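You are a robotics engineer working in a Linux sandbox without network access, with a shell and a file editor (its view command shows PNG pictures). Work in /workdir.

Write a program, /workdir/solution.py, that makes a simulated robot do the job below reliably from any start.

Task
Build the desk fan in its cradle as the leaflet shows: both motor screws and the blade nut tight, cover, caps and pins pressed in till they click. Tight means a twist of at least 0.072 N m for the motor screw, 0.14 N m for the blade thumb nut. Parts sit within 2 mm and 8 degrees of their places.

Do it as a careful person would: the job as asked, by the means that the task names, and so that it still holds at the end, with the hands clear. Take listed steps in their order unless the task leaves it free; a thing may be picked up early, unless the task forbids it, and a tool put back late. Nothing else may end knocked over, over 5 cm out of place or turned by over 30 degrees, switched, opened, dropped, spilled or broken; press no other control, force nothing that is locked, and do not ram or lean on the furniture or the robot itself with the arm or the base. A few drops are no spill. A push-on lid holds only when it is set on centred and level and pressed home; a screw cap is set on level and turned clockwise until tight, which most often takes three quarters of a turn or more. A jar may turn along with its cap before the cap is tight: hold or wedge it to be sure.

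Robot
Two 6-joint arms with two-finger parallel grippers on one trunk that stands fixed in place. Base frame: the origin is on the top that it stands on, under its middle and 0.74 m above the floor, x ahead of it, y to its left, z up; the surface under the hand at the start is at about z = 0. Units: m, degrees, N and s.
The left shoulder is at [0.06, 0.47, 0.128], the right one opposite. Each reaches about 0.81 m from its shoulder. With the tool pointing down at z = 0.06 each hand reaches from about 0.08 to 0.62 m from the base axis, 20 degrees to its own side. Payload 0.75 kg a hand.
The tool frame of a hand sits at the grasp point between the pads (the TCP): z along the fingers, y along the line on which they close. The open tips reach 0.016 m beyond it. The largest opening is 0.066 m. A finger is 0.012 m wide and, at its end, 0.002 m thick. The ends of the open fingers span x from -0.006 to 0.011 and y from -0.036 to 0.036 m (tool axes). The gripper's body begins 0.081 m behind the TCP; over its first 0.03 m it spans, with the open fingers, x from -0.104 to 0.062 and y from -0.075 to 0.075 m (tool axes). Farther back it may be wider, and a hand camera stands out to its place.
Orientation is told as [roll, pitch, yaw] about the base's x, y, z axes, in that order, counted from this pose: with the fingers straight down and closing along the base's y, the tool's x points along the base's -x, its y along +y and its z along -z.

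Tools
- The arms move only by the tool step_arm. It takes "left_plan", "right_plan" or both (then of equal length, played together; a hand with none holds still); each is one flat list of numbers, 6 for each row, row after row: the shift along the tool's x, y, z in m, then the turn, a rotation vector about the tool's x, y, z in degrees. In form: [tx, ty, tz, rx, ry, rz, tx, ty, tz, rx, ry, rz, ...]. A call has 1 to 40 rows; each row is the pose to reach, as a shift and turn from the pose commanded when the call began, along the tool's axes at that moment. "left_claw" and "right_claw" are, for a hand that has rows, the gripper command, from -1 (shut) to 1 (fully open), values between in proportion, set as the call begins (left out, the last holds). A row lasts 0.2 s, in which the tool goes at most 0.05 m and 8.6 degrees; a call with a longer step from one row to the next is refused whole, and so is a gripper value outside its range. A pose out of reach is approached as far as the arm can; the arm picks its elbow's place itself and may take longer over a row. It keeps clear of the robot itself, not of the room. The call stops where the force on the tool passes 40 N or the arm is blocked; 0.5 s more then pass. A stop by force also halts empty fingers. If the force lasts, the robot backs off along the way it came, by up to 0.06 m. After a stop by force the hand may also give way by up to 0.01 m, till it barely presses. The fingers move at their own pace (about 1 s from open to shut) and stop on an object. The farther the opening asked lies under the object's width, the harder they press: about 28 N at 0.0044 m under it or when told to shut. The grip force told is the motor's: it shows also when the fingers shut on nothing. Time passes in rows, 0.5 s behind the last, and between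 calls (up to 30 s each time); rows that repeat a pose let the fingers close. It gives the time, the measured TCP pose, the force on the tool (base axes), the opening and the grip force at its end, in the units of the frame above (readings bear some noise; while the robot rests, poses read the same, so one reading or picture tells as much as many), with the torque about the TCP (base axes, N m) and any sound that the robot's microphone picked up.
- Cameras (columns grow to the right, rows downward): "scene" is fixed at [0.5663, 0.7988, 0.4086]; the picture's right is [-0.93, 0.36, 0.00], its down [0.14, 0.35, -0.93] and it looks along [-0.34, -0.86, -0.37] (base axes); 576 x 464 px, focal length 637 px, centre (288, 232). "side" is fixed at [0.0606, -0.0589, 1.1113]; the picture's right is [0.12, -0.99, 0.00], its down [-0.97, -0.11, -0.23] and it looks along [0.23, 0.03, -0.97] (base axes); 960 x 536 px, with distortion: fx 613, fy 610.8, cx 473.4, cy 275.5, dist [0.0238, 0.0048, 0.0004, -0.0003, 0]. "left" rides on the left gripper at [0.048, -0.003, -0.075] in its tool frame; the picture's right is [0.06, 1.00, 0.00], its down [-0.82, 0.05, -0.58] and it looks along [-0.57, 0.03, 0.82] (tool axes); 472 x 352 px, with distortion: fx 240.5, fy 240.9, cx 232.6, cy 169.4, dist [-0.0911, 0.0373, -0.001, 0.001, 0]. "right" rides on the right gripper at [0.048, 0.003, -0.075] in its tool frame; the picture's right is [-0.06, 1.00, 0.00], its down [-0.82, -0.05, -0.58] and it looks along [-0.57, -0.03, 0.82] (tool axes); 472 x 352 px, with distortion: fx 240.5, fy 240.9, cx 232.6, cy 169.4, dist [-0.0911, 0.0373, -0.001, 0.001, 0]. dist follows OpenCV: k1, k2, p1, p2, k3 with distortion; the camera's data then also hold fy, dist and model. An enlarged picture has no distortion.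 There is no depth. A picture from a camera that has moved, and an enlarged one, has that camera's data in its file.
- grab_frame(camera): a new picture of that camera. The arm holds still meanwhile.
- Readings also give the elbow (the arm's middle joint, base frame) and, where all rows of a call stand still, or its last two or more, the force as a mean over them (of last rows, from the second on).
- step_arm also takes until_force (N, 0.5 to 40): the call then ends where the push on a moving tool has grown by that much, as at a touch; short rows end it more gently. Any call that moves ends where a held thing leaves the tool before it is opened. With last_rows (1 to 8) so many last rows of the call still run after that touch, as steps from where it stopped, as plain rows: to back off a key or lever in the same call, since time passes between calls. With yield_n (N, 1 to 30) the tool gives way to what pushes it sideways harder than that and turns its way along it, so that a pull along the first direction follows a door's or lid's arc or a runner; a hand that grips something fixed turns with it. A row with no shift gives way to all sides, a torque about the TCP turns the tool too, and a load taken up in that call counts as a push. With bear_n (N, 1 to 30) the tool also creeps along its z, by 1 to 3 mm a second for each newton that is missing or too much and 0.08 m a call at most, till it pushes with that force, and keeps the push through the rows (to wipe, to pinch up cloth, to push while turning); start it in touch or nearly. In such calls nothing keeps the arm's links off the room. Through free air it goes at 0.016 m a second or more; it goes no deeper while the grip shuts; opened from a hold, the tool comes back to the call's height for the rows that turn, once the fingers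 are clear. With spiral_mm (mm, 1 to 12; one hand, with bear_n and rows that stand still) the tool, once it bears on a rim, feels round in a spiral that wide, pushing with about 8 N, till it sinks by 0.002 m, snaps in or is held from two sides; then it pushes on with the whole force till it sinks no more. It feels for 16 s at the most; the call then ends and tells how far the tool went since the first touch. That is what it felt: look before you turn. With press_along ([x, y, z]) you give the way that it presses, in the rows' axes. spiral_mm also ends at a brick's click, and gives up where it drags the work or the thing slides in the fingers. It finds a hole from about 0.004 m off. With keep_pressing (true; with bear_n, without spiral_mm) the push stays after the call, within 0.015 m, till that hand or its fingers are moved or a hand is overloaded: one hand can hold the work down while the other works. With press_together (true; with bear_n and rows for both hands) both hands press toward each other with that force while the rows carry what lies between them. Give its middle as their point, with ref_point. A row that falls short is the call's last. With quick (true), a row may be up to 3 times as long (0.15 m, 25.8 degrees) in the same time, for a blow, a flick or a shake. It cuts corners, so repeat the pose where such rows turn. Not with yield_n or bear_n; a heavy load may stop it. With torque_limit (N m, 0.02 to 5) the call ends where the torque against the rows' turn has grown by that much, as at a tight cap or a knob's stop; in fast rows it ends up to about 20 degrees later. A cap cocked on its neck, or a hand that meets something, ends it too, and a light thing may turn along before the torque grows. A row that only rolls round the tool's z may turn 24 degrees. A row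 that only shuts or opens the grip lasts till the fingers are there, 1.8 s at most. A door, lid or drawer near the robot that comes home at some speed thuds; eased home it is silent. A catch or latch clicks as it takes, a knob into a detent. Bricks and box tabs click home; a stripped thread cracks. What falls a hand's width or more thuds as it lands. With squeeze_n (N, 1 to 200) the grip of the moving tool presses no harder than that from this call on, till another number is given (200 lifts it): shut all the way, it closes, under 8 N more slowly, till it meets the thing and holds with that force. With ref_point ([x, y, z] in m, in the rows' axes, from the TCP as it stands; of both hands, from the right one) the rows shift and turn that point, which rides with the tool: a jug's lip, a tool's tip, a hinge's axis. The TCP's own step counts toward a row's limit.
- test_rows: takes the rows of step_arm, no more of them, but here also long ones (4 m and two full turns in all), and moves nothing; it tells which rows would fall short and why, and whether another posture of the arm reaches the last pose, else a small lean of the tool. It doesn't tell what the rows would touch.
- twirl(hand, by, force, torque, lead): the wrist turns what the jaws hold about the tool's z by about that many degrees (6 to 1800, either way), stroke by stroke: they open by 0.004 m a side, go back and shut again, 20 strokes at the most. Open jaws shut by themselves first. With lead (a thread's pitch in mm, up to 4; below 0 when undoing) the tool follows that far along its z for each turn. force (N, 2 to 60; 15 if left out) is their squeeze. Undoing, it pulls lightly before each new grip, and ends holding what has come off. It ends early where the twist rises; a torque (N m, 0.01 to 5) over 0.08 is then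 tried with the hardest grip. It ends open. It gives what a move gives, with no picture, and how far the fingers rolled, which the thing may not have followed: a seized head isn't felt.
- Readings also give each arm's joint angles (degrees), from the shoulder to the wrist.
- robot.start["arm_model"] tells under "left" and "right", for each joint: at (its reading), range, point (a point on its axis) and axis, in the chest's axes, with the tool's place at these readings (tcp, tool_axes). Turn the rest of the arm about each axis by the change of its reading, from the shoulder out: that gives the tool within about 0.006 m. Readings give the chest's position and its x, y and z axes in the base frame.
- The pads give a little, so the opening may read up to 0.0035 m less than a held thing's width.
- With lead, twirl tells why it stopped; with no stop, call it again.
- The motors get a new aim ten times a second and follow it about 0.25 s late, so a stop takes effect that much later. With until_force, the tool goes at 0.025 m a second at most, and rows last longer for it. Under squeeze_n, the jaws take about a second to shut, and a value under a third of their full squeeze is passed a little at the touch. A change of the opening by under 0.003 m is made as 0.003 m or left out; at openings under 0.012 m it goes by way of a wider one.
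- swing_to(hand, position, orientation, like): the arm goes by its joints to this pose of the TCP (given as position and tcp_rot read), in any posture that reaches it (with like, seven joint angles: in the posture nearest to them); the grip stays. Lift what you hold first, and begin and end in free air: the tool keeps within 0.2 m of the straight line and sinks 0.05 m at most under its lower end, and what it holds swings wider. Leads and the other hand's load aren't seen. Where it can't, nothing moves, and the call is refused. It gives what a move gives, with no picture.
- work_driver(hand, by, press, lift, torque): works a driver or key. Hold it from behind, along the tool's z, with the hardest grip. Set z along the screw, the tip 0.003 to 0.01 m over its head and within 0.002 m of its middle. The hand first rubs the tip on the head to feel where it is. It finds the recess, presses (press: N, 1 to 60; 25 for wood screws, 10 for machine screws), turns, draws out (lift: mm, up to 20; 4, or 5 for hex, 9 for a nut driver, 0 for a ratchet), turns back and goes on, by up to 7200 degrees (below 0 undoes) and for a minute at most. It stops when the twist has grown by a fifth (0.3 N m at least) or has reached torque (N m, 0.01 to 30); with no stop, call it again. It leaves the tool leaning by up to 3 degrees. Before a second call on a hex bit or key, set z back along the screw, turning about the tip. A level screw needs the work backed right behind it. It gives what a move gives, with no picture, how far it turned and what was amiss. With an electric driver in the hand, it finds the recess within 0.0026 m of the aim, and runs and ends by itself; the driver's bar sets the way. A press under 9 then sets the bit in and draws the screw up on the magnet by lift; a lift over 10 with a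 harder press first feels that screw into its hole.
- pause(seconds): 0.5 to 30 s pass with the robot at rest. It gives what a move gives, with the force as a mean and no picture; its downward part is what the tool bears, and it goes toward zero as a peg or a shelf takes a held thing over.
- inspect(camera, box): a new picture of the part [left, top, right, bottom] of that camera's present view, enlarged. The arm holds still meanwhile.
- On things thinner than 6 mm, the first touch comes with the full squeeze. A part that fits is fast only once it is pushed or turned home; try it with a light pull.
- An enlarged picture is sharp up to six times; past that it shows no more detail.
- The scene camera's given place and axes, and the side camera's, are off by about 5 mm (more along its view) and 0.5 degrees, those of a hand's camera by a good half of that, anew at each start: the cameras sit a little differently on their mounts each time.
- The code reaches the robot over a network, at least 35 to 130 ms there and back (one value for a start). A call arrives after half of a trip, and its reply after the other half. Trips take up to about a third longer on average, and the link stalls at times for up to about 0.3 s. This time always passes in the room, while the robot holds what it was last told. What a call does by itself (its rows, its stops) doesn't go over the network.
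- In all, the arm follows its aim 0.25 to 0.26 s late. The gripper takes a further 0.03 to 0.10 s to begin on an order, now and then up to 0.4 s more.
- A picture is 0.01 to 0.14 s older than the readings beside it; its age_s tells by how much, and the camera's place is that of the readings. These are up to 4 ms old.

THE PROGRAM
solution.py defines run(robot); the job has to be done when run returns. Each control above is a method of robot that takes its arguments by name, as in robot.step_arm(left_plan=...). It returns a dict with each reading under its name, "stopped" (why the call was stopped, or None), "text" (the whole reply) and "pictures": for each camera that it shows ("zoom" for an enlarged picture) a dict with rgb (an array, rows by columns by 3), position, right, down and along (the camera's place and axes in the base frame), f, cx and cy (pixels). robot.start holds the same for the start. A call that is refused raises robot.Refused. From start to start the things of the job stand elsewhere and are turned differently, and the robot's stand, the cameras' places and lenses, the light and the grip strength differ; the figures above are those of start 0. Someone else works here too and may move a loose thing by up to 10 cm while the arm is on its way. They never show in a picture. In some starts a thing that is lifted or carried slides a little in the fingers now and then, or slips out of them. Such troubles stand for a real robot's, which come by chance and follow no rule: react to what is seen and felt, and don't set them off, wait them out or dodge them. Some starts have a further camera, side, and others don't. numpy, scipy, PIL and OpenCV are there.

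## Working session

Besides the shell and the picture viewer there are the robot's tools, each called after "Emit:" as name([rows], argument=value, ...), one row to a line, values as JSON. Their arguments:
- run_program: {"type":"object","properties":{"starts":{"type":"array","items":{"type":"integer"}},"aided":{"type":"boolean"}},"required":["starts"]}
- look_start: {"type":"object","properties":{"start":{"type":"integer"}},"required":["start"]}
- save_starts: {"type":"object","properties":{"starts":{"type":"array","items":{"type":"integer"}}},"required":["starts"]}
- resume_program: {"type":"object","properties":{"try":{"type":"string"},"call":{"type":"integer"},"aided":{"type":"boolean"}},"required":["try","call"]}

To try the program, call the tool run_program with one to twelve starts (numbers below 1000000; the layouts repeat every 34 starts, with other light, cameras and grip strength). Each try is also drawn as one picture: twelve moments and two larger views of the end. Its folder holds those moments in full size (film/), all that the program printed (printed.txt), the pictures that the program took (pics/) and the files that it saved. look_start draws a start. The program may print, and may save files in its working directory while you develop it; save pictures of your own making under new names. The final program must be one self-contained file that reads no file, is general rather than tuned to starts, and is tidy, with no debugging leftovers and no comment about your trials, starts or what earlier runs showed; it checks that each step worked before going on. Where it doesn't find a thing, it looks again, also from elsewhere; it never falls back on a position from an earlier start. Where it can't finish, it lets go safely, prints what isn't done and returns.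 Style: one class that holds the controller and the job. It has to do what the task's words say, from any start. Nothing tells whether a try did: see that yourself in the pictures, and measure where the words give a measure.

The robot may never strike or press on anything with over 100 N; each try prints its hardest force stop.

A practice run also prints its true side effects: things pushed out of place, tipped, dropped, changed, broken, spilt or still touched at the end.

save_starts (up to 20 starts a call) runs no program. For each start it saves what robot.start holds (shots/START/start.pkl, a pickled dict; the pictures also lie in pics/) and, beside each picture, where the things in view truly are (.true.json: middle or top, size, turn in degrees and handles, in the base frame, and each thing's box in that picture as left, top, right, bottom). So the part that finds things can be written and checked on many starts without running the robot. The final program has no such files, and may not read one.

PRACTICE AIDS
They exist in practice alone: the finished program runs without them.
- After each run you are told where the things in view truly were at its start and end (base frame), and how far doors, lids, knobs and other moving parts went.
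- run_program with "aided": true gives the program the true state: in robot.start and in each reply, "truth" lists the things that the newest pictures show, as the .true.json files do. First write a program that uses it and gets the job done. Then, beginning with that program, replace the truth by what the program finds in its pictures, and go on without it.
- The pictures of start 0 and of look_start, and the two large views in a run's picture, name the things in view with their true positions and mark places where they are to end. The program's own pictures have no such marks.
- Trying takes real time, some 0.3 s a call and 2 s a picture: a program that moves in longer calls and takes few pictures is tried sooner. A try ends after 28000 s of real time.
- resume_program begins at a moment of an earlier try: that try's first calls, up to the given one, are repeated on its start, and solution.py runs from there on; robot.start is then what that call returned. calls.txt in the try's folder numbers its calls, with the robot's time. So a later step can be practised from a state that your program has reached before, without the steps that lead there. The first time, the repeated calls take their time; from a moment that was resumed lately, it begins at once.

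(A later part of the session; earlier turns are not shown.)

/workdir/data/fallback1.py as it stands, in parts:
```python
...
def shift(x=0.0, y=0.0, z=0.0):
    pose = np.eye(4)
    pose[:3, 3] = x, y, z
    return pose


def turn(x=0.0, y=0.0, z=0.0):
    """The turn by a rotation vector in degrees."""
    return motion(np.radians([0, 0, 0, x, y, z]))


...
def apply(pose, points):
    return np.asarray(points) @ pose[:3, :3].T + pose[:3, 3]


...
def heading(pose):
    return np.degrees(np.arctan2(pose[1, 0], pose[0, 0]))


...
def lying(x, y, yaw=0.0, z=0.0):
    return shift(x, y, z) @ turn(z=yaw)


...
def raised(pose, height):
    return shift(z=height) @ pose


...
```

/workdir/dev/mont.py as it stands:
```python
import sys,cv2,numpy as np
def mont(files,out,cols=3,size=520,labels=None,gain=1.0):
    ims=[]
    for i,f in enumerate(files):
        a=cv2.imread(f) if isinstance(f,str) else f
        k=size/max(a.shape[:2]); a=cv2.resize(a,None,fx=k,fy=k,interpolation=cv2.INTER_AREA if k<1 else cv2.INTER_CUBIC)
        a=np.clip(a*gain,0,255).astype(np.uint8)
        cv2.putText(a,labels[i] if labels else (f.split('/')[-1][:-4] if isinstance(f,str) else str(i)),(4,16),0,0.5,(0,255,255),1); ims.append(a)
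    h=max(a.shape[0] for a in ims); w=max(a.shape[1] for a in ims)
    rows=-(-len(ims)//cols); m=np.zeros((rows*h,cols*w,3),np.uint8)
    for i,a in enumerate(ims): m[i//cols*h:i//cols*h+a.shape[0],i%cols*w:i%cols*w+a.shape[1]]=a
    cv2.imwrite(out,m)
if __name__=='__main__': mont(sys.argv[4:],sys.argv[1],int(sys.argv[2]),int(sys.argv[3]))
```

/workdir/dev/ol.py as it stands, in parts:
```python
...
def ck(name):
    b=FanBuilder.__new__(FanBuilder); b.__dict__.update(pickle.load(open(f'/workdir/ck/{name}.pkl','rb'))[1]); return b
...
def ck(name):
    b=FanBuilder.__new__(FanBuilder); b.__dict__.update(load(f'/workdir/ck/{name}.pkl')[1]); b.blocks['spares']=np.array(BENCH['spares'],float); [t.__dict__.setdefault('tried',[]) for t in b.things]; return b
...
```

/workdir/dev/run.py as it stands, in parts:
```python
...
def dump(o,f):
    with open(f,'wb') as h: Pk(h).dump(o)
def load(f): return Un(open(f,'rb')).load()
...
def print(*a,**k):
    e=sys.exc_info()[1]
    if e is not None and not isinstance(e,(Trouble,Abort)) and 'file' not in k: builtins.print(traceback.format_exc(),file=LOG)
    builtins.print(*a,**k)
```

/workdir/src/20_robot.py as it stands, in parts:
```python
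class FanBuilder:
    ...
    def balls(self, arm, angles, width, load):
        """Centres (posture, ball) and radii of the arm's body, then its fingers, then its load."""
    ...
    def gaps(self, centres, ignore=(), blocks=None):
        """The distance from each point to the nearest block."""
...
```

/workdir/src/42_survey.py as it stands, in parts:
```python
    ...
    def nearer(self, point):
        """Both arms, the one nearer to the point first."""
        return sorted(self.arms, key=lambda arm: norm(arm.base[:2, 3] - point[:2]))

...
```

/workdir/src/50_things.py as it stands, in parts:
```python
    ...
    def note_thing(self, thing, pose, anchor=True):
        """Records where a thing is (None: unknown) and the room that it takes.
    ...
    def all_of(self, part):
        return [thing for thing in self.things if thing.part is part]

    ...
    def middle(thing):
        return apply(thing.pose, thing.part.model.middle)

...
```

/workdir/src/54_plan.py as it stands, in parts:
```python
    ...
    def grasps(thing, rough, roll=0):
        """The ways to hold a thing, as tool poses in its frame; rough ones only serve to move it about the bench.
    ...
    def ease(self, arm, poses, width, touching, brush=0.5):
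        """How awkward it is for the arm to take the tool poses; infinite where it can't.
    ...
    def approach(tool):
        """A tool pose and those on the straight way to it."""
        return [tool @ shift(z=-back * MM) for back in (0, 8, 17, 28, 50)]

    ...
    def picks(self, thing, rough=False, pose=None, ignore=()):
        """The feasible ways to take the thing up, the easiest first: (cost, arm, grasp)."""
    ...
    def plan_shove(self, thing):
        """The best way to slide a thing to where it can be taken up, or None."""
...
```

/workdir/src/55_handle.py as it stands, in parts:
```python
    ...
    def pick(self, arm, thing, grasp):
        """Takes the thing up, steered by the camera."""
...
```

```bash
cd /workdir/dev; cat ol.py | head -30; cat > moved.py <<'E'
from ol import *
import time,os,pickle
half=int(sys.argv[1]); N=int(sys.argv[2]); rng=np.random.default_rng(half)
BEFORE=dict(clear=HOUSING,housing=MOTOR,tight=ROTOR,rotor=NUT,nut=BATTERY,battery=BOARD,board=COVER,cover=WHEEL,wheel=GUARD,guard=PIN,pins=HUB)
bad=[]; total=0
for L in range(half,24,2):
  for key,P in BEFORE.items():
    S=[s for s in (L+102,L+68,L+34,L) if os.path.exists(f'/workdir/ck/{s}_{key}.pkl')]
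    if not S: continue
    try: b=ck(f'{S[0]}_{key}')
    except Exception as e: continue
    for a in b.arms: a.read=a.parked.copy()
    for k in range(N):
        t=b.all_of(P)[rng.integers(len(b.all_of(P)))]
        if t.pose is None: continue
        home=t.pose; t.tried=[]
        for _ in range(200):
            X=shift(*apply(turn(z=rng.uniform(0,360)),(rng.uniform(.05,.1),0,0)))@home
            pts=apply(X,P.balls[:,:3])*(1,1,0)
            if (b.gaps(pts,[t.name])-P.balls[:,3]).min()>6*MM and pts[:,1].min()>-.58 and pts[:,0].min()>-.3: break
        else: continue
        b.note_thing(t,X); total+=1
        ok=False; gs=b.grasps(t,True); 
        for arm in b.nearer(X[:3,3]):
            for i in rng.permutation(len(gs)):
                g=gs[i]; tool=X@g.pose
                if g.cost+b.ease(arm,[*b.approach(tool),raised(tool,.012),raised(tool,.025)],g.opening,[t.name],1)<AWKWARD: ok=True; break
            if ok: break
        if not ok:
            c=min((p[0] for p in b.picks(t,True)),default=np.inf); w=b.plan_shove(t)
            print(S[0],key,P.name,np.round(b.middle(t)[:2]/MM),f'yaw {heading(X):.0f} pick {c:.0f}','NONE' if w is None else f'shove {w.cost:.0f}',flush=True)
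            if c==np.inf and (w is None or w.cost>100): bad.append((S[0],key,t.name,X))
        b.note_thing(t,home)
  print('layout',L,'total',total,'bad',len(bad),flush=True); pickle.dump(bad,open(f'/tmp/bad{half}.pkl','wb'))
E
(OMP_NUM_THREADS=1 timeout 560 python3 moved.py 0 8 > /tmp/m0.txt 2>&1 &  OMP_NUM_THREADS=1 timeout 560 python3 moved.py 1 8 > /tmp/m1.txt 2>&1; wait); cat /tmp/m0.txt /tmp/m1.txt | cut -c1-110
```

```text
"""offline helpers for the world-frame code"""
import sys; sys.path.insert(0,'/workdir/dev')
import run as RUNMOD
from run import *
from mont import mont
from scipy.spatial import cKDTree
import inspect as _i
B=FanBuilder.__new__(FanBuilder)
def ck(name):
    b=FanBuilder.__new__(FanBuilder); b.__dict__.update(pickle.load(open(f'/workdir/ck/{name}.pkl','rb'))[1]); return b
def defaults(fn): return {k:v.default for k,v in _i.signature(fn).parameters.items()}
def overlay(p,items,scale=1,gain=1.0,crop=None,screens=(),rad=14):
    im=cv2.resize(np.clip(p.image*gain,0,255).astype(np.uint8)[:,:,::-1],None,fx=scale,fy=scale,interpolation=cv2.INTER_CUBIC).copy(); al=[]
    for m,X in items:
        P,D,W=B.edges(m,X,p,screens)
        if not len(P): continue
        u,n,s=B.outline(p,X,P,D); o,c=B.match(p,u,n,W,np.maximum(0.7e-3*s,1.5)); al.append(u)
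        for a,oo,cc,ss in zip(u,o,c,s):
            ok=cc>2.5 and abs(oo)<3*np.hypot(.25,.08e-3*ss)
            cv2.circle(im,tuple(np.round(((a+.5)*scale-.5)*16).astype(int)),rad,(255,0,255) if ok else (0,0,255) if cc>2.5 else (0,255,255),-1,cv2.LINE_AA,4)
    if crop is not None and al:
        u=np.vstack(al)*scale; lo=np.maximum(u.min(0)-crop,0).astype(int); hi=(u.max(0)+crop).astype(int); im=im[lo[1]:hi[1],lo[0]:hi[0]]
    return im.copy()
def rgb(p,gain=1): return np.clip(p.image*gain,0,255).astype(np.uint8)[:,:,::-1].copy()
def refine(fn,par,free,views,reach=(1.5,1.0,0.7,0.5,0.5),slack=(30,30,30,8,8,8),sig=2.0):
    """views: list of [pictures, pose]; fits the parameters named in free together with the poses"""
    par=dict(par); p0=np.array([par[k] for k in free],float)
    for rc in reach:
        m=fn(**par); ms=[fn(**dict(par,**{k:par[k]+1e-3})) for k in free]
        H=np.eye(len(free))/sig**2; g=(p0-[par[k] for k in free])/sig**2
layout 0 total 88 bad 0
layout 2 total 176 bad 0
layout 4 total 264 bad 0
108 rotor blade nut [370. 255.] yaw 29 pick inf NONE
108 rotor blade nut [338. 281.] yaw 29 pick inf NONE
108 rotor blade nut [336. 264.] yaw 29 pick inf NONE
layout 6 total 352 bad 3
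layout 8 total 360 bad 3
layout 10 total 448 bad 3
layout 12 total 536 bad 3
82 housing motor [279. 270.] yaw 77 pick inf shove 17
82 guard push pin [-256.    5.] yaw -120 pick 13 shove 18
layout 14 total 624 bad 3
84 rotor blade nut [294. 258.] yaw 2 pick inf shove 27
layout 16 total 712 bad 3
layout 18 total 800 bad 3
54 cover speed wheel cap [-206. -556.] yaw 0 pick inf NONE
54 cover speed wheel cap [-196. -565.] yaw 0 pick inf NONE
layout 20 total 888 bad 5
56 cover speed wheel cap [-167. -549.] yaw 0 pick inf NONE
56 cover speed wheel cap [-187. -548.] yaw 0 pick inf NONE
layout 22 total 976 bad 7
layout 1 total 88 bad 0
layout 3 total 176 bad 0
layout 5 total 264 bad 0
75 housing motor [275. 292.] yaw 123 pick inf shove 14
layout 7 total 352 bad 0
77 nut battery [352. 268.] yaw 16 pick inf NONE
77 nut battery [365. 269.] yaw 16 pick inf NONE
77 nut battery [349. 279.] yaw 16 pick inf shove 108
77 nut battery [365. 238.] yaw 16 pick inf NONE
77 board battery cover [-110. -450.] yaw 97 pick inf shove 22
77 board battery cover [-106. -489.] yaw 97 pick inf shove 26
layout 9 total 440 bad 4
layout 11 total 528 bad 4
47 housing motor [295. 235.] yaw 7 pick inf shove 14
47 housing motor [196. 213.] yaw 7 pick inf shove 19
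47 housing motor [239. 230.] yaw 7 pick inf shove 13
47 cover speed wheel cap [-160. -505.] yaw 0 pick inf shove 108
layout 13 total 616 bad 5
83 board battery cover [-106. -486.] yaw 83 pick inf shove 104
83 board battery cover [-107. -461.] yaw 83 pick inf shove 28
layout 15 total 704 bad 6
layout 17 total 792 bad 6
layout 19 total 880 bad 6
89 housing motor [225. 188.] yaw -1 pick inf shove 16
layout 21 total 968 bad 6
57 nut battery [ 48. 351.] yaw -2 pick inf shove 12
57 cover speed wheel cap [-160. -521.] yaw -0 pick inf shove 40
layout 23 total 1056 bad 6
```

```bash
cd /workdir; cat > /tmp/sl.py <<'E'
import re,glob
for f in sorted(glob.glob('runs/0[5-9]*/log.txt')):
    L=open(f).read().split('\n'); pick=''; since=[]
    for i,l in enumerate(L):
        if '>> pick' in l: pick=l; since=[]
        elif '>> ' in l or 'check_load' in l: since.append(l.split('] ')[1][:14])
        if 'TROUBLE' in l and ('left the tool' in l or "isn't held" in l):
            print(f[5:-8],l.split(']')[0],pick.split('pick')[1][:40],since[-3:])
E
python3 /tmp/sl.py; dev/lt 085_start103 "motor isn't held" 8 8
```

```text
[307 579s] ===== motor
[307 579s] >> pick motor 5 left lean 0 at [32.19 227.17 0.1 ]
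[321 594s] locate motor 5 True share 0.87 ex 0.67 n 253 moved [0.34 0.17 -0.11 0.5 -0.1 0.01] ERR [0.9 -0.6 -0. ]
[323 596s] locate motor 5 True share 0.91 ex 0.71 n 257 moved [0.05 -0.22 0.12 -0.09 -0.05 0.05] ERR [1.1 -0.5 0.2]
[324 597s] settle 0.35
[326 600s] settle 0.46
[329 603s] check_load motor w 0.0235 share 0.52 ex 0.37 n 135 moved [-6.02 0.64 -4.92 -0.33 11.32 0.75] ERR [0.7 2.4 12.4]
[329 603s] >> insert motor [-0.41 30.04 11. 0. 0. 0.19]
[331 616s] TROUBLE the motor isn't held
[331 616s] >> recover
[335 621s] >> find motor 5
[341 630s] settle 0.58
[350 637s] settle 0.51
[354 637s] changes motor 5 [[2.0, 29.0, 33.0], [47.0, 32.0, 9.0], [41.0, 38.0, 63.0]]
[359 650s] examine [2. 29.] [19.] (10, True) like 0.80 -> motor [2.81 29.78 36.94] tilt 23 yaw -179 ERR [0.1 -0. -0.4]
[359 650s] >> pick motor 5 left lean 13 at [8.09 29.5 24.47]
[373 686s] locate motor 5 True share 0.96 ex 0.70 n 276 moved [0.18 -0.15 -0.1 -0.13 0.02 -0.1 ] ERR [-0. 0.1 -0.5]Traceback (most recent call last):
  File "/tmp/sl.py", line 6, in <module>
    elif '>> ' in l or 'check_load' in l: since.append(l.split('] ')[1][:14])
                                                       ~~~~~~~~~~~~~^^^
IndexError: list index out of range
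```

```bash
cd /workdir; sed -i "s/l.split('\] ')\[1\]\[:14\]/l.split('] ',1)[-1][:14]/" /tmp/sl.py; python3 /tmp/sl.py; for r in 103 105 107; do echo == $r; grep -n "DROPPED motor screw" -A400 runs/085_start$r/log.txt | grep -E "DROPPED|examine|changes|plan_shove|>> (pick|shove|stand|insert)|TROUBLE" | grep -v None | head -14 | cut -c1-210; done
```

```text
061_start5 [1622 2182s 1162r  push pin 14 left rough lean 0 at [-52.7 []
064_start12 [610 916s 776r  battery 6 right  lean 0 at [-170.  105. ['check_load bat', '>> insert batt']
065_start1 [843 1203s 782r  front guard 2 right  lean 0 at [-107.88 []
065_start6 [347 621s 476r  motor 5 left  lean 0 at [158.86 286.34  ['check_load mot', '>> insert moto']
069_start11 [436 857s 539r  motor 5 left  lean 0 at [ 53.11 196.54  ['>> insert moto', 'check_load mot', 'check_load mot']
069_start13 [380 717s 454r  housing 1 left  lean 0 at [-89.95 249.6 ['check_load hou', '>> insert hous']
069_start13 [400 743s 463r  housing 1 left  lean 0 at [-87.35 253.1 []
069_start13 [797 1316s 751r  battery 6 right  lean 0 at [-185.  -45. ['check_load bat', '>> insert batt']
079_start54 [239 416s 373r  housing 1 left  lean 0 at [-122.12  232 ['check_load hou', '>> insert hous']
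079_start54 [1011 1490s 1193r  front guard 2 right  lean 0 at [  -2.61 []
079_start57 [705 1095s 834r  blade nut 9 left  lean 0 at [202.54 338 ['check_load bla', '>> set_aside b', '>> shove batte']
081_start71 [980 1447s 997r  front guard 2 right  lean 0 at [  -7.2  ['check_load fro', 'check_load fro', 'check_load fro']
084_start77 [796 1254s 871r  battery 6 right  lean 0 at [-140.  120. ['check_load bat', '>> insert batt']
085_start103 [331 616s 578r  motor 5 left  lean 0 at [ 32.19 227.17  ['check_load mot', '>> insert moto']
== 103
98:[424 772s 684r] DROPPED motor screw [10.62 49.9  67.54] truth [('motor screw', [-9.0, 65.0, 20.0], -92.0, 180), ('motor screw', [133.0, 60.0, 30.0], 0.0, 0)]
99-[425 773s 684r] TROUBLE test drop of motor screw
104-[451 798s 695r] changes motor screw 11 [[131.0, 98.0, 36.0], [140.0, 101.0, 18.0], [-7.0, 65.0, 9.0]]
130-[600 1222s 1002r] examine [-12.  43.] [0] () like 0.62 -> motor screw [-10.32  47.83  10.68] tilt 84 yaw -67 ERR [ -1.5 -16.8  -9.4]
131-[600 1222s 1002r] >> stand_up motor screw 11
134-[600 1222s 1021r] TROUBLE the fingers can't get at the motor screw
140-[623 1273s 1047r] changes motor screw 11 [[131.0, 98.0, 36.0], [-7.0, 65.0, 9.0], [140.0, 101.0, 18.0]]
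165-[764 1681s 1305r] examine [-76. -11.] [0] () like 0.66 -> motor screw [-65.21 -11.89   6.86] tilt 77 yaw -0 ERR [-198.6  -71.9  -23.2]
166-[764 1681s 1305r] >> stand_up motor screw 11
169-[764 1681s 1335r] TROUBLE the fingers can't get at the motor screw
175-[786 1748s 1367r] changes motor screw 11 [[131.0, 98.0, 36.0], [-7.0, 65.0, 9.0], [140.0, 101.0, 18.0]]
187-[842 1942s 1519r] examine [-9. 66.] [11.] () like 0.64 -> motor screw [-9.07 65.63 19.27] tilt 178 yaw -145 ERR [-0.1  0.6 -0.3]
188-[842 1942s 1519r] >> stand_up motor screw 11
190-[842 1942s 1554r] plan_shove 104.1 left 0 [-25.36  56.24  19.05] [-8.04 66.24 19.05] lean 0
== 105
85:[406 685s 617r] DROPPED motor screw [18.12 57.01 84.84] truth [('motor screw', [17.0, 57.0, 20.0], 12.0, 0), ('motor screw', [133.0, 60.0, 30.0], 0.0, 0)]
86-[407 686s 617r] TROUBLE test drop of motor screw
91-[429 708s 627r] changes motor screw 11 [[20.0, 56.0, 15.0], [11.0, 53.0, 33.0], [131.0, 101.0, 45.0]]
116-[564 1037s 894r] examine [ 0. 54.] [0] () like 0.66 -> motor screw [-7.14 49.83 11.7 ] tilt 80 yaw -69 ERR [-24.3  -6.8  -8.4]
117-[564 1037s 894r] >> stand_up motor screw 11
120-[564 1037s 926r] TROUBLE the fingers can't get at the motor screw
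126-[598 1102s 959r] changes motor screw 11 [[20.0, 56.0, 15.0], [131.0, 101.0, 42.0], [137.0, 104.0, 9.0]]
127-[602 1113s 973r] examine [20. 56.] [11.] (10, True) like 0.68 -> motor screw [17.38 56.97 19.88] tilt 1 yaw 97 ERR [ 0.4 -0.  -0.5]
128-[602 1113s 975r] >> pick motor screw 11 left  lean 1 at [17.39 56.85 10.98]
134-[622 1142s 989r] >> insert motor screw [25.26 30.41 23.79  0.    0.    0.33]
156-[692 1226s 1041r] >> pick motor screw 12 left  lean 0 at [133.05  60.    21.  ]
162-[719 1265s 1059r] >> insert motor screw [-26.36  27.8   24.24  -0.02   0.12   2.78]
174-[742 1297s 1081r] >> pick electric driver 0 left  lean 14 at [ -5.76 425.51   5.82]
191-[805 1391s 1160r] >> insert electric driver [ -5.32 425.3    6.2    0.     0.     0.01]
== 107
85:[399 670s 601r] DROPPED motor screw [-36.61  14.49  69.97] truth [('motor screw', [-41.0, 0.0, 14.0], -80.0, 79), ('motor screw', [133.0, 60.0, 30.0], 0.0, 0)]
86-[400 671s 601r] TROUBLE test drop of motor screw
91-[428 699s 613r] changes motor screw 11 [[128.0, 98.0, 36.0], [-43.0, -1.0, 12.0], [137.0, 104.0, 21.0]]
202-[1197 2418s 1696r] examine [132.  21.] [32.] () like 0.69 -> motor screw [115.19  23.8   82.05] tilt 165 yaw -173 ERR [156.1  23.8  68.4]
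203-[1197 2418s 1696r] >> stand_up motor screw 11
205-[1197 2418s 1720r] plan_shove 6.8 right 0 [116.55  12.96  75.8 ] [116.55  24.96  75.8 ] lean 15
206-[1197 2418s 1720r] >> shove motor screw 11
212-[1246 2510s 1761r] changes motor screw 11 []
269-[1659 3417s 2223r] examine [31. 15.] [0] () like 0.61 -> motor screw [28.23 25.21  7.92] tilt 89 yaw -3 ERR [68.8 25.2 -6.1]
272-[1659 3417s 2240r] TROUBLE the fingers can't get at the motor screw
278-[1682 3462s 2257r] changes motor screw 11 []
300-[1809 3780s 2429r] examine [ 32. -30.] [0] () like 0.72 -> motor screw [ 24.36 -29.07  26.59] tilt 77 yaw -71 ERR [ 65.2 -28.7  12.5]
301-[1809 3780s 2429r] >> stand_up motor screw 11
304-[1809 3780s 2439r] TROUBLE the fingers can't get at the motor screw
```

```bash
cd /workdir; ls v data pics | head -80; python3 -c "
import json;d=json.load(open('shots/0/pics/000_side.true.json'));print(d.keys());[print(t) for t in d['things'] if any(k in t['name'] for k in ('battery','board','motor','rotor','guard'))]" | cut -c1-420
```

```text
data:
batt_a.pkl
batt_a.png
batt_b.pkl
batt_b.png
board_a.pkl
board_a.png
board_b.pkl
board_b.png
cal0.pkl
cal17.pkl
cal3.pkl
cal4.pkl
calfit0.pkl
calfit17.pkl
calfit3.pkl
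calfit4.pkl
ck_old
close0.pkl
close5.pkl
cover_a.pkl
cover_a.png
cover_b.pkl
cover_b.png
driver16.pkl
driverfit.pkl
drops
drv.pkl
drv.png
excand.pkl
exrows.pkl
exsnr.pkl
f0_left_-0.7.pkl
f0_left_-0.7.png
f0_left_0.pkl
f0_left_0.png
f0_left_1.pkl
f0_left_1.png
f0_right_-0.7.pkl
f0_right_-0.7.png
f0_right_0.pkl
f0_right_0.png
f0_right_1.pkl
f0_right_1.png
f17_left_-0.7.pkl
f17_left_-0.7.png
f17_left_0.pkl
f17_left_0.png
f17_left_1.pkl
f17_left_1.png
f17_right_-0.7.pkl
f17_right_-0.7.png
f17_right_0.pkl
f17_right_0.png
f17_right_1.pkl
f17_right_1.png
f3_left_-0.7.pkl
f3_left_-0.7.png
f3_left_0.pkl
f3_left_0.png
f3_left_1.pkl
f3_left_1.png
f3_right_-0.7.pkl
f3_right_-0.7.png
f3_right_0.pkl
f3_right_0.png
f3_right_1.pkl
f3_right_1.png
f4_left_-0.7.pkl
f4_left_-0.7.png
f4_left_0.pkl
f4_left_0.png
f4_left_1.pkl
f4_left_1.png
f4_right_-0.7.pkl
f4_right_-0.7.png
f4_right_0.pkl
f4_right_0.png
f4_right_1.pkl
f4_right_1.png
dict_keys(['time_s', 'things'])
{'name': 'eared motor', 'centre': [0.438, 0.16, 0.023], 'size': [0.066, 0.028, 0.046], 'yaw': -11.0, 'tilt': 0, 'foot_top_z': [0.0, 0.046]}
{'name': 'fan rotor', 'centre': [0.535, -0.416, 0.005], 'size': [0.117, 0.121, 0.01], 'yaw': 44.0, 'tilt': 0, 'foot_top_z': [0.0, 0.01], 'box': [658, 157, 720, 215]}
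{'name': 'battery pack', 'centre': [0.534, 0.258, 0.009], 'size': [0.066, 0.037, 0.018], 'yaw': 134.0, 'tilt': 0, 'foot_top_z': [0.0, 0.018], 'box': [322, 131, 358, 159]}
{'name': 'speed board', 'centre': [0.357, -0.207, 0.014], 'size': [0.044, 0.034, 0.028], 'yaw': 14.0, 'tilt': 0, 'foot_top_z': [0.0, 0.028], 'box': [563, 260, 583, 276]}
{'name': 'front guard', 'centre': [0.134, -0.222, 0.014], 'size': [0.14, 0.14, 0.028], 'yaw': 123.0, 'tilt': 0, 'foot_top_z': [0.0, 0.028], 'box': [519, 333, 625, 439]}
{'name': 'motor screw', 'centre': [0.45, 0.055, 0.03], 'size': [0.009, 0.009, 0.017], 'yaw': 0.0, 'tilt': 0, 'foot_top_z': [0.021, 0.038], 'box': [436, 193, 441, 198]}
{'name': 'motor screw', 'centre': [0.45, 0.015, 0.03], 'size': [0.009, 0.009, 0.017], 'yaw': 0.0, 'tilt': 0, 'foot_top_z': [0.021, 0.038]}
{'name': 'battery cover', 'centre': [0.307, -0.406, 0.01], 'size': [0.14, 0.057, 0.019], 'yaw': 6.0, 'tilt': 0, 'foot_top_z': [0.0, 0.019], 'box': [664, 264, 696, 342]}
```

```bash
cd /workdir; ls v pics | head -40; python3 - <<'E'
import cv2,numpy as np
ims=[cv2.imread(f'data/{n}.png') for n in ('batt_a','batt_b','board_a','board_b')]
print([i.shape for i in ims])
cv2.imwrite('v/b.png',np.vstack([np.hstack([cv2.resize(i,(560,418)) for i in ims[:2]]),np.hstack([cv2.resize(i,(560,418)) for i in ims[2:]])]))
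E
```

```text
pics:

v:
a.png
b.png
m0.png
m1.png
m2.png
[(759, 772, 3), (758, 770, 3), (646, 656, 3), (646, 656, 3)]
```

View /workdir/v/b.png

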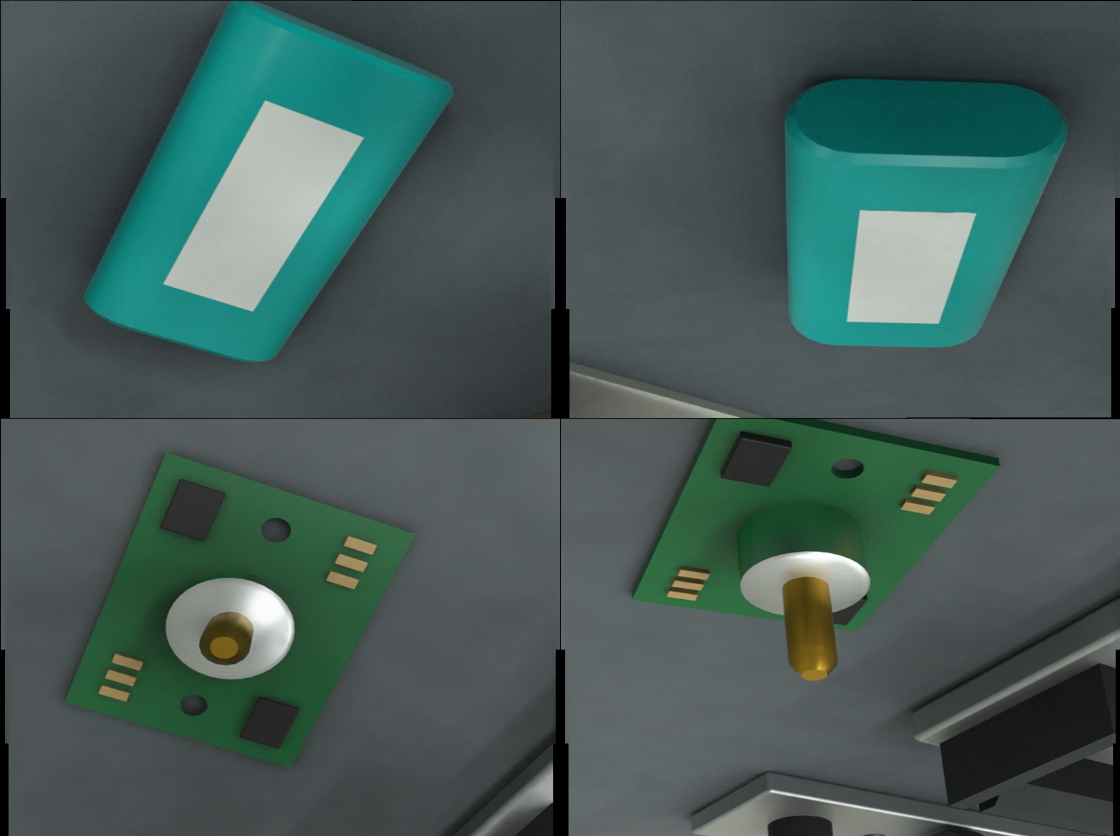

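```bash
cd /workdir/dev; cat > wide.py <<'E'
from ol import *
import time,pickle
bad=pickle.load(open('/tmp/bad0.pkl','rb'))+pickle.load(open('/tmp/bad1.pkl','rb'))+[(108,'rotor','blade nut 9',lying(.356,.281,-7))]
for S,key,name,X in bad[int(sys.argv[1])::2]:
    b=ck(f'{S}_{key}')
    for a in b.arms: a.read=a.parked.copy()
    t=next(t for t in b.things if t.name==name); b.note_thing(t,X); t.tried=[]
    own=b.blocks[name]; aim=own[0,:2]*MM; arm=b.nearer(aim)[0]; out=[]
    for yaw in range(0,360,30):
        best=(np.inf,)
        behind=apply(lying(*aim,yaw,8*MM),np.arange(130)[:,None]*(-MM,0,0)); x,y,z=behind[(b.gaps(behind,blocks=own)>2*MM).argmax()]
        for flip,back,aside,gap in itertools.product(range(0,360,45),(0,15,30,45,60,-15,-30,-45),(0,15,-15,30,-30,45,-45,60,-60),(4,12,24)):
            start=lying(x,y,yaw,z)@shift(-gap*MM)@turn(aside,-back)@turn(z=flip)@DOWN@shift(*-FINGER_ENDS)
            c=b.ease(arm,b.approach(start),0,[])
            if c<best[0]:
                end=shift(*apply(turn(z=yaw),((15+gap)*MM,0,0)))@start
                if b.ease(arm,b.approach(end),0,[name],1.5)<np.inf: best=(round(c,1),flip,back,aside,gap)
        if best[0]<np.inf: out.append((yaw,best))
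    print(S,name,np.round(aim/MM),out,flush=True)
E
(OMP_NUM_THREADS=1 timeout 560 python3 wide.py 0 > /tmp/m0.txt 2>&1 &  OMP_NUM_THREADS=1 timeout 560 python3 wide.py 1 > /tmp/m1.txt 2>&1; wait); cat /tmp/m0.txt /tmp/m1.txt | sed 's/np.float64//g' | cut -c1-420
```

```text
108 blade nut 9 [370. 255.] []
108 blade nut 9 [336. 264.] []
54 speed wheel cap 10 [-196. -565.] []
56 speed wheel cap 10 [-187. -548.] []
77 battery 6 [365. 269.] [(0, ((4.7), 0, 30, -15, 12)), (30, ((4.4), 90, 15, -30, 12)), (330, ((12.7), 135, 30, 15, 4))]
77 battery 6 [365. 238.] []
83 battery cover 3 [-106. -486.] [(30, ((12.2), 45, -30, 15, 24)), (120, ((3.0), 270, -15, 15, 24)), (150, ((0.2), 270, 0, 0, 12)), (180, ((0.1), 225, 0, 0, 24)), (210, ((0.2), 180, 0, 0, 24)), (240, ((0.3), 180, 0, 0, 24)), (270, ((1.0), 135, 0, -15, 24)), (300, ((10.8), 315, 0, -30, 24))]
108 blade nut 9 [338. 281.] []
54 speed wheel cap 10 [-206. -556.] []
56 speed wheel cap 10 [-167. -549.] [(180, ((9.0), 315, 45, 15, 12)), (270, ((8.7), 225, 15, -45, 12))]
77 battery 6 [352. 268.] [(0, ((4.9), 225, 30, -15, 12)), (30, ((4.7), 90, 15, -30, 12)), (330, ((6.7), 90, 30, 15, 24))]
77 battery 6 [349. 279.] [(0, ((3.8), 45, 30, 0, 24)), (30, ((4.6), 45, 15, -30, 12))]
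47 speed wheel cap 10 [-160. -505.] [(60, ((7.8), 0, -30, 30, 24)), (90, ((8.5), 45, -15, 45, 24)), (120, ((5.3), 0, 15, 30, 12)), (150, ((4.5), 270, 30, 15, 4)), (180, ((3.2), 315, 30, 0, 24)), (210, ((3.9), 270, 30, -15, 24)), (240, ((4.6), 180, 15, -30, 24))]
108 blade nut 9 [356. 281.] []
```

```bash
cd /workdir; cat src/*.py > /tmp/all.py; awk 'length>120{n++} length>130{m++} END{print n,m,NR}' /tmp/all.py; python3 -m pyflakes /tmp/all.py 2>&1 | head; which black ruff flake8 pycodestyle; python3 - <<'E'
import ast,collections,re
src=open('/tmp/all.py').read(); t=ast.parse(src)
names=collections.Counter(re.findall(r'[A-Za-z_]\w*',src))
print([n for n,c in names.items() if c==1 and (n.isupper() or any(isinstance(x,ast.FunctionDef) and x.name==n for x in ast.walk(t)))])
# unused locals / args
for f in ast.walk(t):
    if isinstance(f,ast.FunctionDef):
        st={n.id for n in ast.walk(f) if isinstance(n,ast.Name) and isinstance(n.ctx,ast.Store)}|{a.arg for a in f.args.args}
        ld={n.id for n in ast.walk(f) if isinstance(n,ast.Name) and isinstance(n.ctx,ast.Load)}
        if st-ld-{'_'}: print(f.name,st-ld-{'_'})
print([f.name for f in ast.walk(t) if isinstance(f,ast.FunctionDef) and not ast.get_docstring(f)])
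E
grep -n '.\{121,\}' src/*.py | wc -l
```

```text
62 16 2290
python3.13: No module named pyflakes
['__init__', 'WARP_INVERSE_MAP', 'DIST_L2', 'BORDER_CONSTANT', 'TM_CCORR']
balls {'self'}
search {'pixels'}
eye_pose {'self'}
on_level {'self'}
['shift', 'step_of', 'inverse', 'apply', 'norm', 'unit', 'heading', 'tilt', 'lying', 'raised', 'blend', 'hinge', 'jacobian', 'disc', 'oblong', 'post', 'rim', 'cradle_drawing', 'housing_drawing', 'motor_drawing', 'tipped_motor_drawing', 'screw_drawing', 'rotor_drawing', 'nut_drawing', 'battery_drawing', 'board_drawing', 'cover_drawing', 'wheel_drawing', 'guard_drawing', 'pin_drawing', 'hub_drawing', 'round_block', 'run', '__init__', 'new_arm', 'told_pose', 'told_camera', 'note', 'note_stands', 'angles', 'other', 'room', 'step', 'halt', 'line', 'set_claw', 'park', 'snap', 'add_thing', 'all_of', 'the', 'middle', 'close_up', 'slack', 'holds', 'find_pins', 'floor_of', 'let_go', 'sounded', 'put', 'drive_screws', 'set_screws', 'set_rotor', 'set_pins', 'free', 'lifted', 'height', 'misses', 'add', 'goal', 'cost', 'clear', 'goal']
62which: no black in (/usr/local/sbin:/usr/local/bin:/usr/sbin:/usr/bin:/sbin:/bin)
which: no ruff in (/usr/local/sbin:/usr/local/bin:/usr/sbin:/usr/bin:/sbin:/bin)
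which: no flake8 in (/usr/local/sbin:/usr/local/bin:/usr/sbin:/usr/bin:/sbin:/bin)
which: no pycodestyle in (/usr/local/sbin:/usr/local/bin:/usr/sbin:/usr/bin:/sbin:/bin)
```

```bash
cd /workdir; cp -r src data/src_bak13; grep -n '.\{121,\}' src/*.py | sed 's/^src.//'
```

```text
12_parts.py:7:    faces, tubes, lines = [(8, LIGHT, oblong(-79.5, 79.5, -111.5, 111.5)), (5.8, LIGHT, oblong(116.9, 149.2, -118, 118))], [], []
12_parts.py:9:        bracket = np.array([(77.65, 68.4), (77.65, 106.8), (40.4, 106.8), (40.4, 99.95), (70.8, 99.95), (70.8, 68.4)]) * (a, b)
12_parts.py:30:    faces = [(24.3, ANY, disc(13.2)), (24.3, None, disc(14)), (27.1, BRASS, disc(5.9)), (46, None, disc(3)), (0, DARK, disc(14))]
12_parts.py:33:        faces.append((21.4, None, s * np.vstack([(10, -9.1), (20, -7.1), ear, (20, 7.1), (10, 9.1)]), disc(3.3, 26 * s)))
12_parts.py:42:    return drawing(1, (), tubes, [rim(ANY, z, disc(r)) for z, r in ((1.3, 14.1), (5, 14), (24.2, 13.6), (27.4, 5.7), (45.5, 2.9))])
12_parts.py:69:    faces = [(1.6, GREEN, oblong(-22, 22, -17, 17), disc(1.9, 16), disc(1.9, -16)), (11, (1, -0.5, 0.5), disc(8.2)), (28, None, disc(2.9))]
12_parts.py:104:    lines = [rim(LIGHT, 220.8, cross), (BLUE, *pad), (ANY, *np.c_[disc(3.2)[24:49], [13.3] * 25]), (ANY, (0, 0, 0), (0, 0, 0.1))]
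12_parts.py:116:    holds: how it is then held, the first way to fit it and all to move it about: how far along its axis, the width there,
12_parts.py:140:                  + [(x, 0, 0, 1.6, 97, 0, 46) for x in (68.4, -68.4)] + [(0, y, 0, 68, 1.6, 0, 46) for y in (97.4, -39.4, -97.4)]
12_parts.py:141:                  + [(58 * a, 29 + 58 * b, 0, 9, 9, 9, 46) for a, b in CORNERS] + [(x, 29, 0, 6, 6, 6, 22) for x in (26, -26)]
20_robot.py:199:            reply = self.robot.swing_to(hand=arm.name, position=arm.aim[:3, 3].tolist(), orientation=orientation.tolist(),
30_vision.py:87:            profile = profile + cv2.remap(picture.image, at, None, cv2.INTER_LINEAR, borderMode=cv2.BORDER_REPLICATE) / np.float32(3)
30_vision.py:180:            at = np.round((self.project(picture, apply(pose, points) + grid[:, None])[0] + 0.5) * shrink - 0.5).astype(int)
30_vision.py:182:            (x, y), fall = normals.T, -((slope[..., :3] * normals[:, :1] + slope[..., 3:6] * normals[:, 1:]) * tints).sum(2)
40_look.py:48:                steps[arm.name].append(step_of(inverse(self.told_pose(arm.name) @ arm.told_mount) @ self.told_camera(shot)))
40_look.py:59:            return np.array([sight.scale @ step_of(camera @ sight.cradle) for sight, camera in zip(arm.sights, cameras)])
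40_look.py:64:            slopes = np.array([((misses(arm.errors + step) - miss) * trust).ravel() for step in np.eye(18) * 1e-6]).T / 1e-6
40_look.py:66:            arm.errors = arm.errors - np.linalg.lstsq(rows, np.r_[(miss * trust).ravel(), arm.errors / DOUBT], rcond=None)[0]
40_look.py:84:                noise = 2 * np.linalg.inv(best.grip) + np.diag(np.array([0.25, 0.25, 0.25, 0.06, 0.06, 0.06]) * UNITS) ** 2
42_survey.py:54:        guesses = [guess for picture in pictures for guess in self.search(LEAFLET, picture, shift(0.195), 60, range(-12, 13), 4, 2)]
44_detect.py:16:        pixels = np.dstack(np.meshgrid(np.linspace(0, width, columns), np.linspace(0, height, columns * 3 // 4))).reshape(-1, 2)
44_detect.py:29:        apart = np.max([np.maximum(a - cv2.dilate(b, near), cv2.erode(b, near) - a) for a, b in ((old, new), (new, old))], (0, 3))
44_detect.py:93:        sides = [np.linspace((a[2] - middle, side * r), (b[2] - middle, side * r), int(norm(b - a) / (1.6 * MM)) + 3)[1:-1]
44_detect.py:131:        best, others = (least, None), np.vstack([self.blocks[thing.name] for thing in self.things if thing.name in self.blocks])
44_detect.py:151:        bare = {top: (np.abs(np.minimum(self.gaps(grid + (0, 0, (top + 2) * MM)) / MM, top + 2) - 2) < 0.6).sum() for top in tops}
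50_things.py:5:        thing = SimpleNamespace(part=part, name=f"{part.name} {len(self.things)}", fitted=False, tight=False, pressed=False,
50_things.py:23:            blocks = (HOLLOW if part is HOUSING and thing.fitted else part.blocks) + (0, 0, heading(pose), 0, 0, 0, pose[2, 3] / MM)
50_things.py:71:            yaws = (0,) if upright and not part.fold else range(0, 360 // part.fold, 4) if upright and radius > 10 else (-5, 0, 5)
50_things.py:102:        details = [self.picture(arm, apply(picture.tool @ load.pose, [(0, 0, 0), (0, 0, 0.06)]), 10, 6)] if part is DRIVER else []
50_things.py:105:        near = list(itertools.product((0, 1, -1)[:3 if part is SCREW else 1], (0,), (0, 6, -6), (0, 6, -6)[:3 if small else 1], (0,)))
50_things.py:136:            lies = [(part.level, lean) for lean in range(180, 40 if part is TIPPED_MOTOR else 0, -22)] if tumbled else part.lies
50_things.py:147:            fits = [self.fit(part.model, [picture], pose, slack, reach, screens) for picture, pose in zip(pictures, poses)]
50_things.py:149:        found = sum(fit.exact * fit.shown + self.proof(part.model, fit.pose, picture, screens) for picture, fit in zip(pictures, fits))
50_things.py:151:        balls, fixtures = part.balls[part.balls[:, 3] > MM * bool(part.lies)], [self.blocks[name] for name in ("plate", "brackets", "rack")]
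50_things.py:152:        sunk = max(min((balls[:, 3] - self.gaps(apply(pose, balls[:, :3]), blocks=np.vstack(fixtures))).max() for pose in poses),
50_things.py:159:        screens = [(CRADLE, shift())] + [(thing.part.model, thing.pose) for thing in self.things if thing.fitted and thing.part is not ROTOR]
50_things.py:165:            fits = [self.fit(part.model, [picture], guess, self.slack(part, 6, 6, 14, 14), 2.5 * grain, screens) for guess in guesses]
50_things.py:180:        """The pose of a part with that middle and attitude, made exact if it is nearly flat on the bench or the cradle."""
50_things.py:185:        height, lean = next((flat for flat in flats if abs(flat[0] - height) < 2.6 and abs(flat[1] - lean) < 4), (height - 0.7, lean))
50_things.py:220:            change = np.pad(cv2.GaussianBlur(self.difference(before, after), (0, 0), size * after.f / 0.6), 1, constant_values=0.04)
50_things.py:221:            columns, rows = np.clip(self.project(after, grid)[0] + 1.5, 0, np.array(change.shape[::-1]) - 1).astype(int).T
50_things.py:232:        return any(norm(self.middle(found) - self.middle(thing)) < 0.006 for thing in self.all_of(found.part) if thing.pose is not None)
50_things.py:260:            yield self.examine(kinds, spot, self.floors([spot], 0.035 + thing.part.radius / 2), 35, thing.part.radius > 0.05)
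50_things.py:270:        if last is not None and not thing.fallen and tilt(last) < 30 and (self.look_at(thing, True) or self.look_at(thing, True)):
54_plan.py:20:            for gap, closing, lean in itertools.product(range(106, 466, 72), ACROSS, (0, 15, -15, 30, -30)[:5 if rough else 1]):
54_plan.py:32:                centre = shift(z=along * MM) @ turn(y=slope) @ turn(z=skew + 90 * lengthwise) @ turn(x=roll) @ turn(y=lean)
54_plan.py:37:            offsets = {COVER.name: (0, 20, -20, 40, -40, 56, -56), BATTERY.name: (0, 13, -13, 25, -25)}.get(part.name, (0,))
54_plan.py:41:            for closing, lean, offset, rise in itertools.product(part.closings, range(-steepest, steepest + 1, 10), offsets, rises):
54_plan.py:42:                ends = shift(*part.hold) @ turn(z=closing) @ shift(offset * MM, 0, (rise + 3 * abs(np.sin(lean * DEG))) * MM)
54_plan.py:72:        return 12 * sum(norm((tool - old)[:3, :3].ravel()) < 0.3 and norm((tool - old)[:3, 3]) < 0.012 for old in thing.tried)
54_plan.py:117:        return [pose for pose in poses if (self.gaps(apply(pose, balls[:, :3]), [thing.name]) - balls[:, 3]).min() > 7 * MM]
54_plan.py:150:            for arm, flip, back, aside, gap in itertools.product(self.arms, (90, -90), (0, 15, -15, -30), (0, 20, -20, 40, -40), (4, 12, 24)):
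54_plan.py:151:                start = lying(x, y, yaw, z) @ shift(-gap * MM) @ turn(aside, -back) @ turn(z=flip) @ DOWN @ shift(*-FINGER_ENDS)
54_plan.py:173:            under = self.middle(thing) * (1, 1, 0) + (0, 0, max(self.floor_of(thing) - 9 * MM, 0)) + along * runs[:, None]
55_handle.py:158:        self.glide(arm, blend(way.end, way.start, 0 if way.opening else 0.15) @ shift(z=-0.04), 0.006, rest=1, learn=False)
55_handle.py:186:        spot, near = apply(thing.pose, (0, 0, top * MM)), [other.name for other in self.things if other.fitted] + [thing.name]
55_handle.py:187:        ways = [(each, lying(*spot[:2], yaw, spot[2]) @ DOWN @ shift(*-FINGER_ENDS)) for each in self.arms for yaw in range(0, 360, 30)]
60_job.py:34:        if self.gaps(points, blocks=np.vstack([self.blocks[name] for name in parts])).min() < 0 and self.picks(pin, True):
60_job.py:50:        holes = [shift(0.058 * a, 0.029 + 0.058 * b, 0.05) @ turn(z=yaw) for a, b in CORNERS[2:] for yaw in range(0, 360, 30)]
60_job.py:133:        hole = min((apply(motor.pose, (x, 0, 0.0305)) for x in (0.026, -0.026)), key=lambda hole: norm(hole - self.middle(screw)))
60_job.py:148:            self.glide(arm, raised(nudge @ goal(3), -6 * MM), 0.003, rest=2, push=self.pushing(arm, hole, 2), learn=False)
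60_job.py:212:            goal = lying(*axis[:2, 3], heading(self.tool(arm) @ DOWN), housing.pose[2, 3] + 0.0441) @ DOWN @ shift(*-ends)
```

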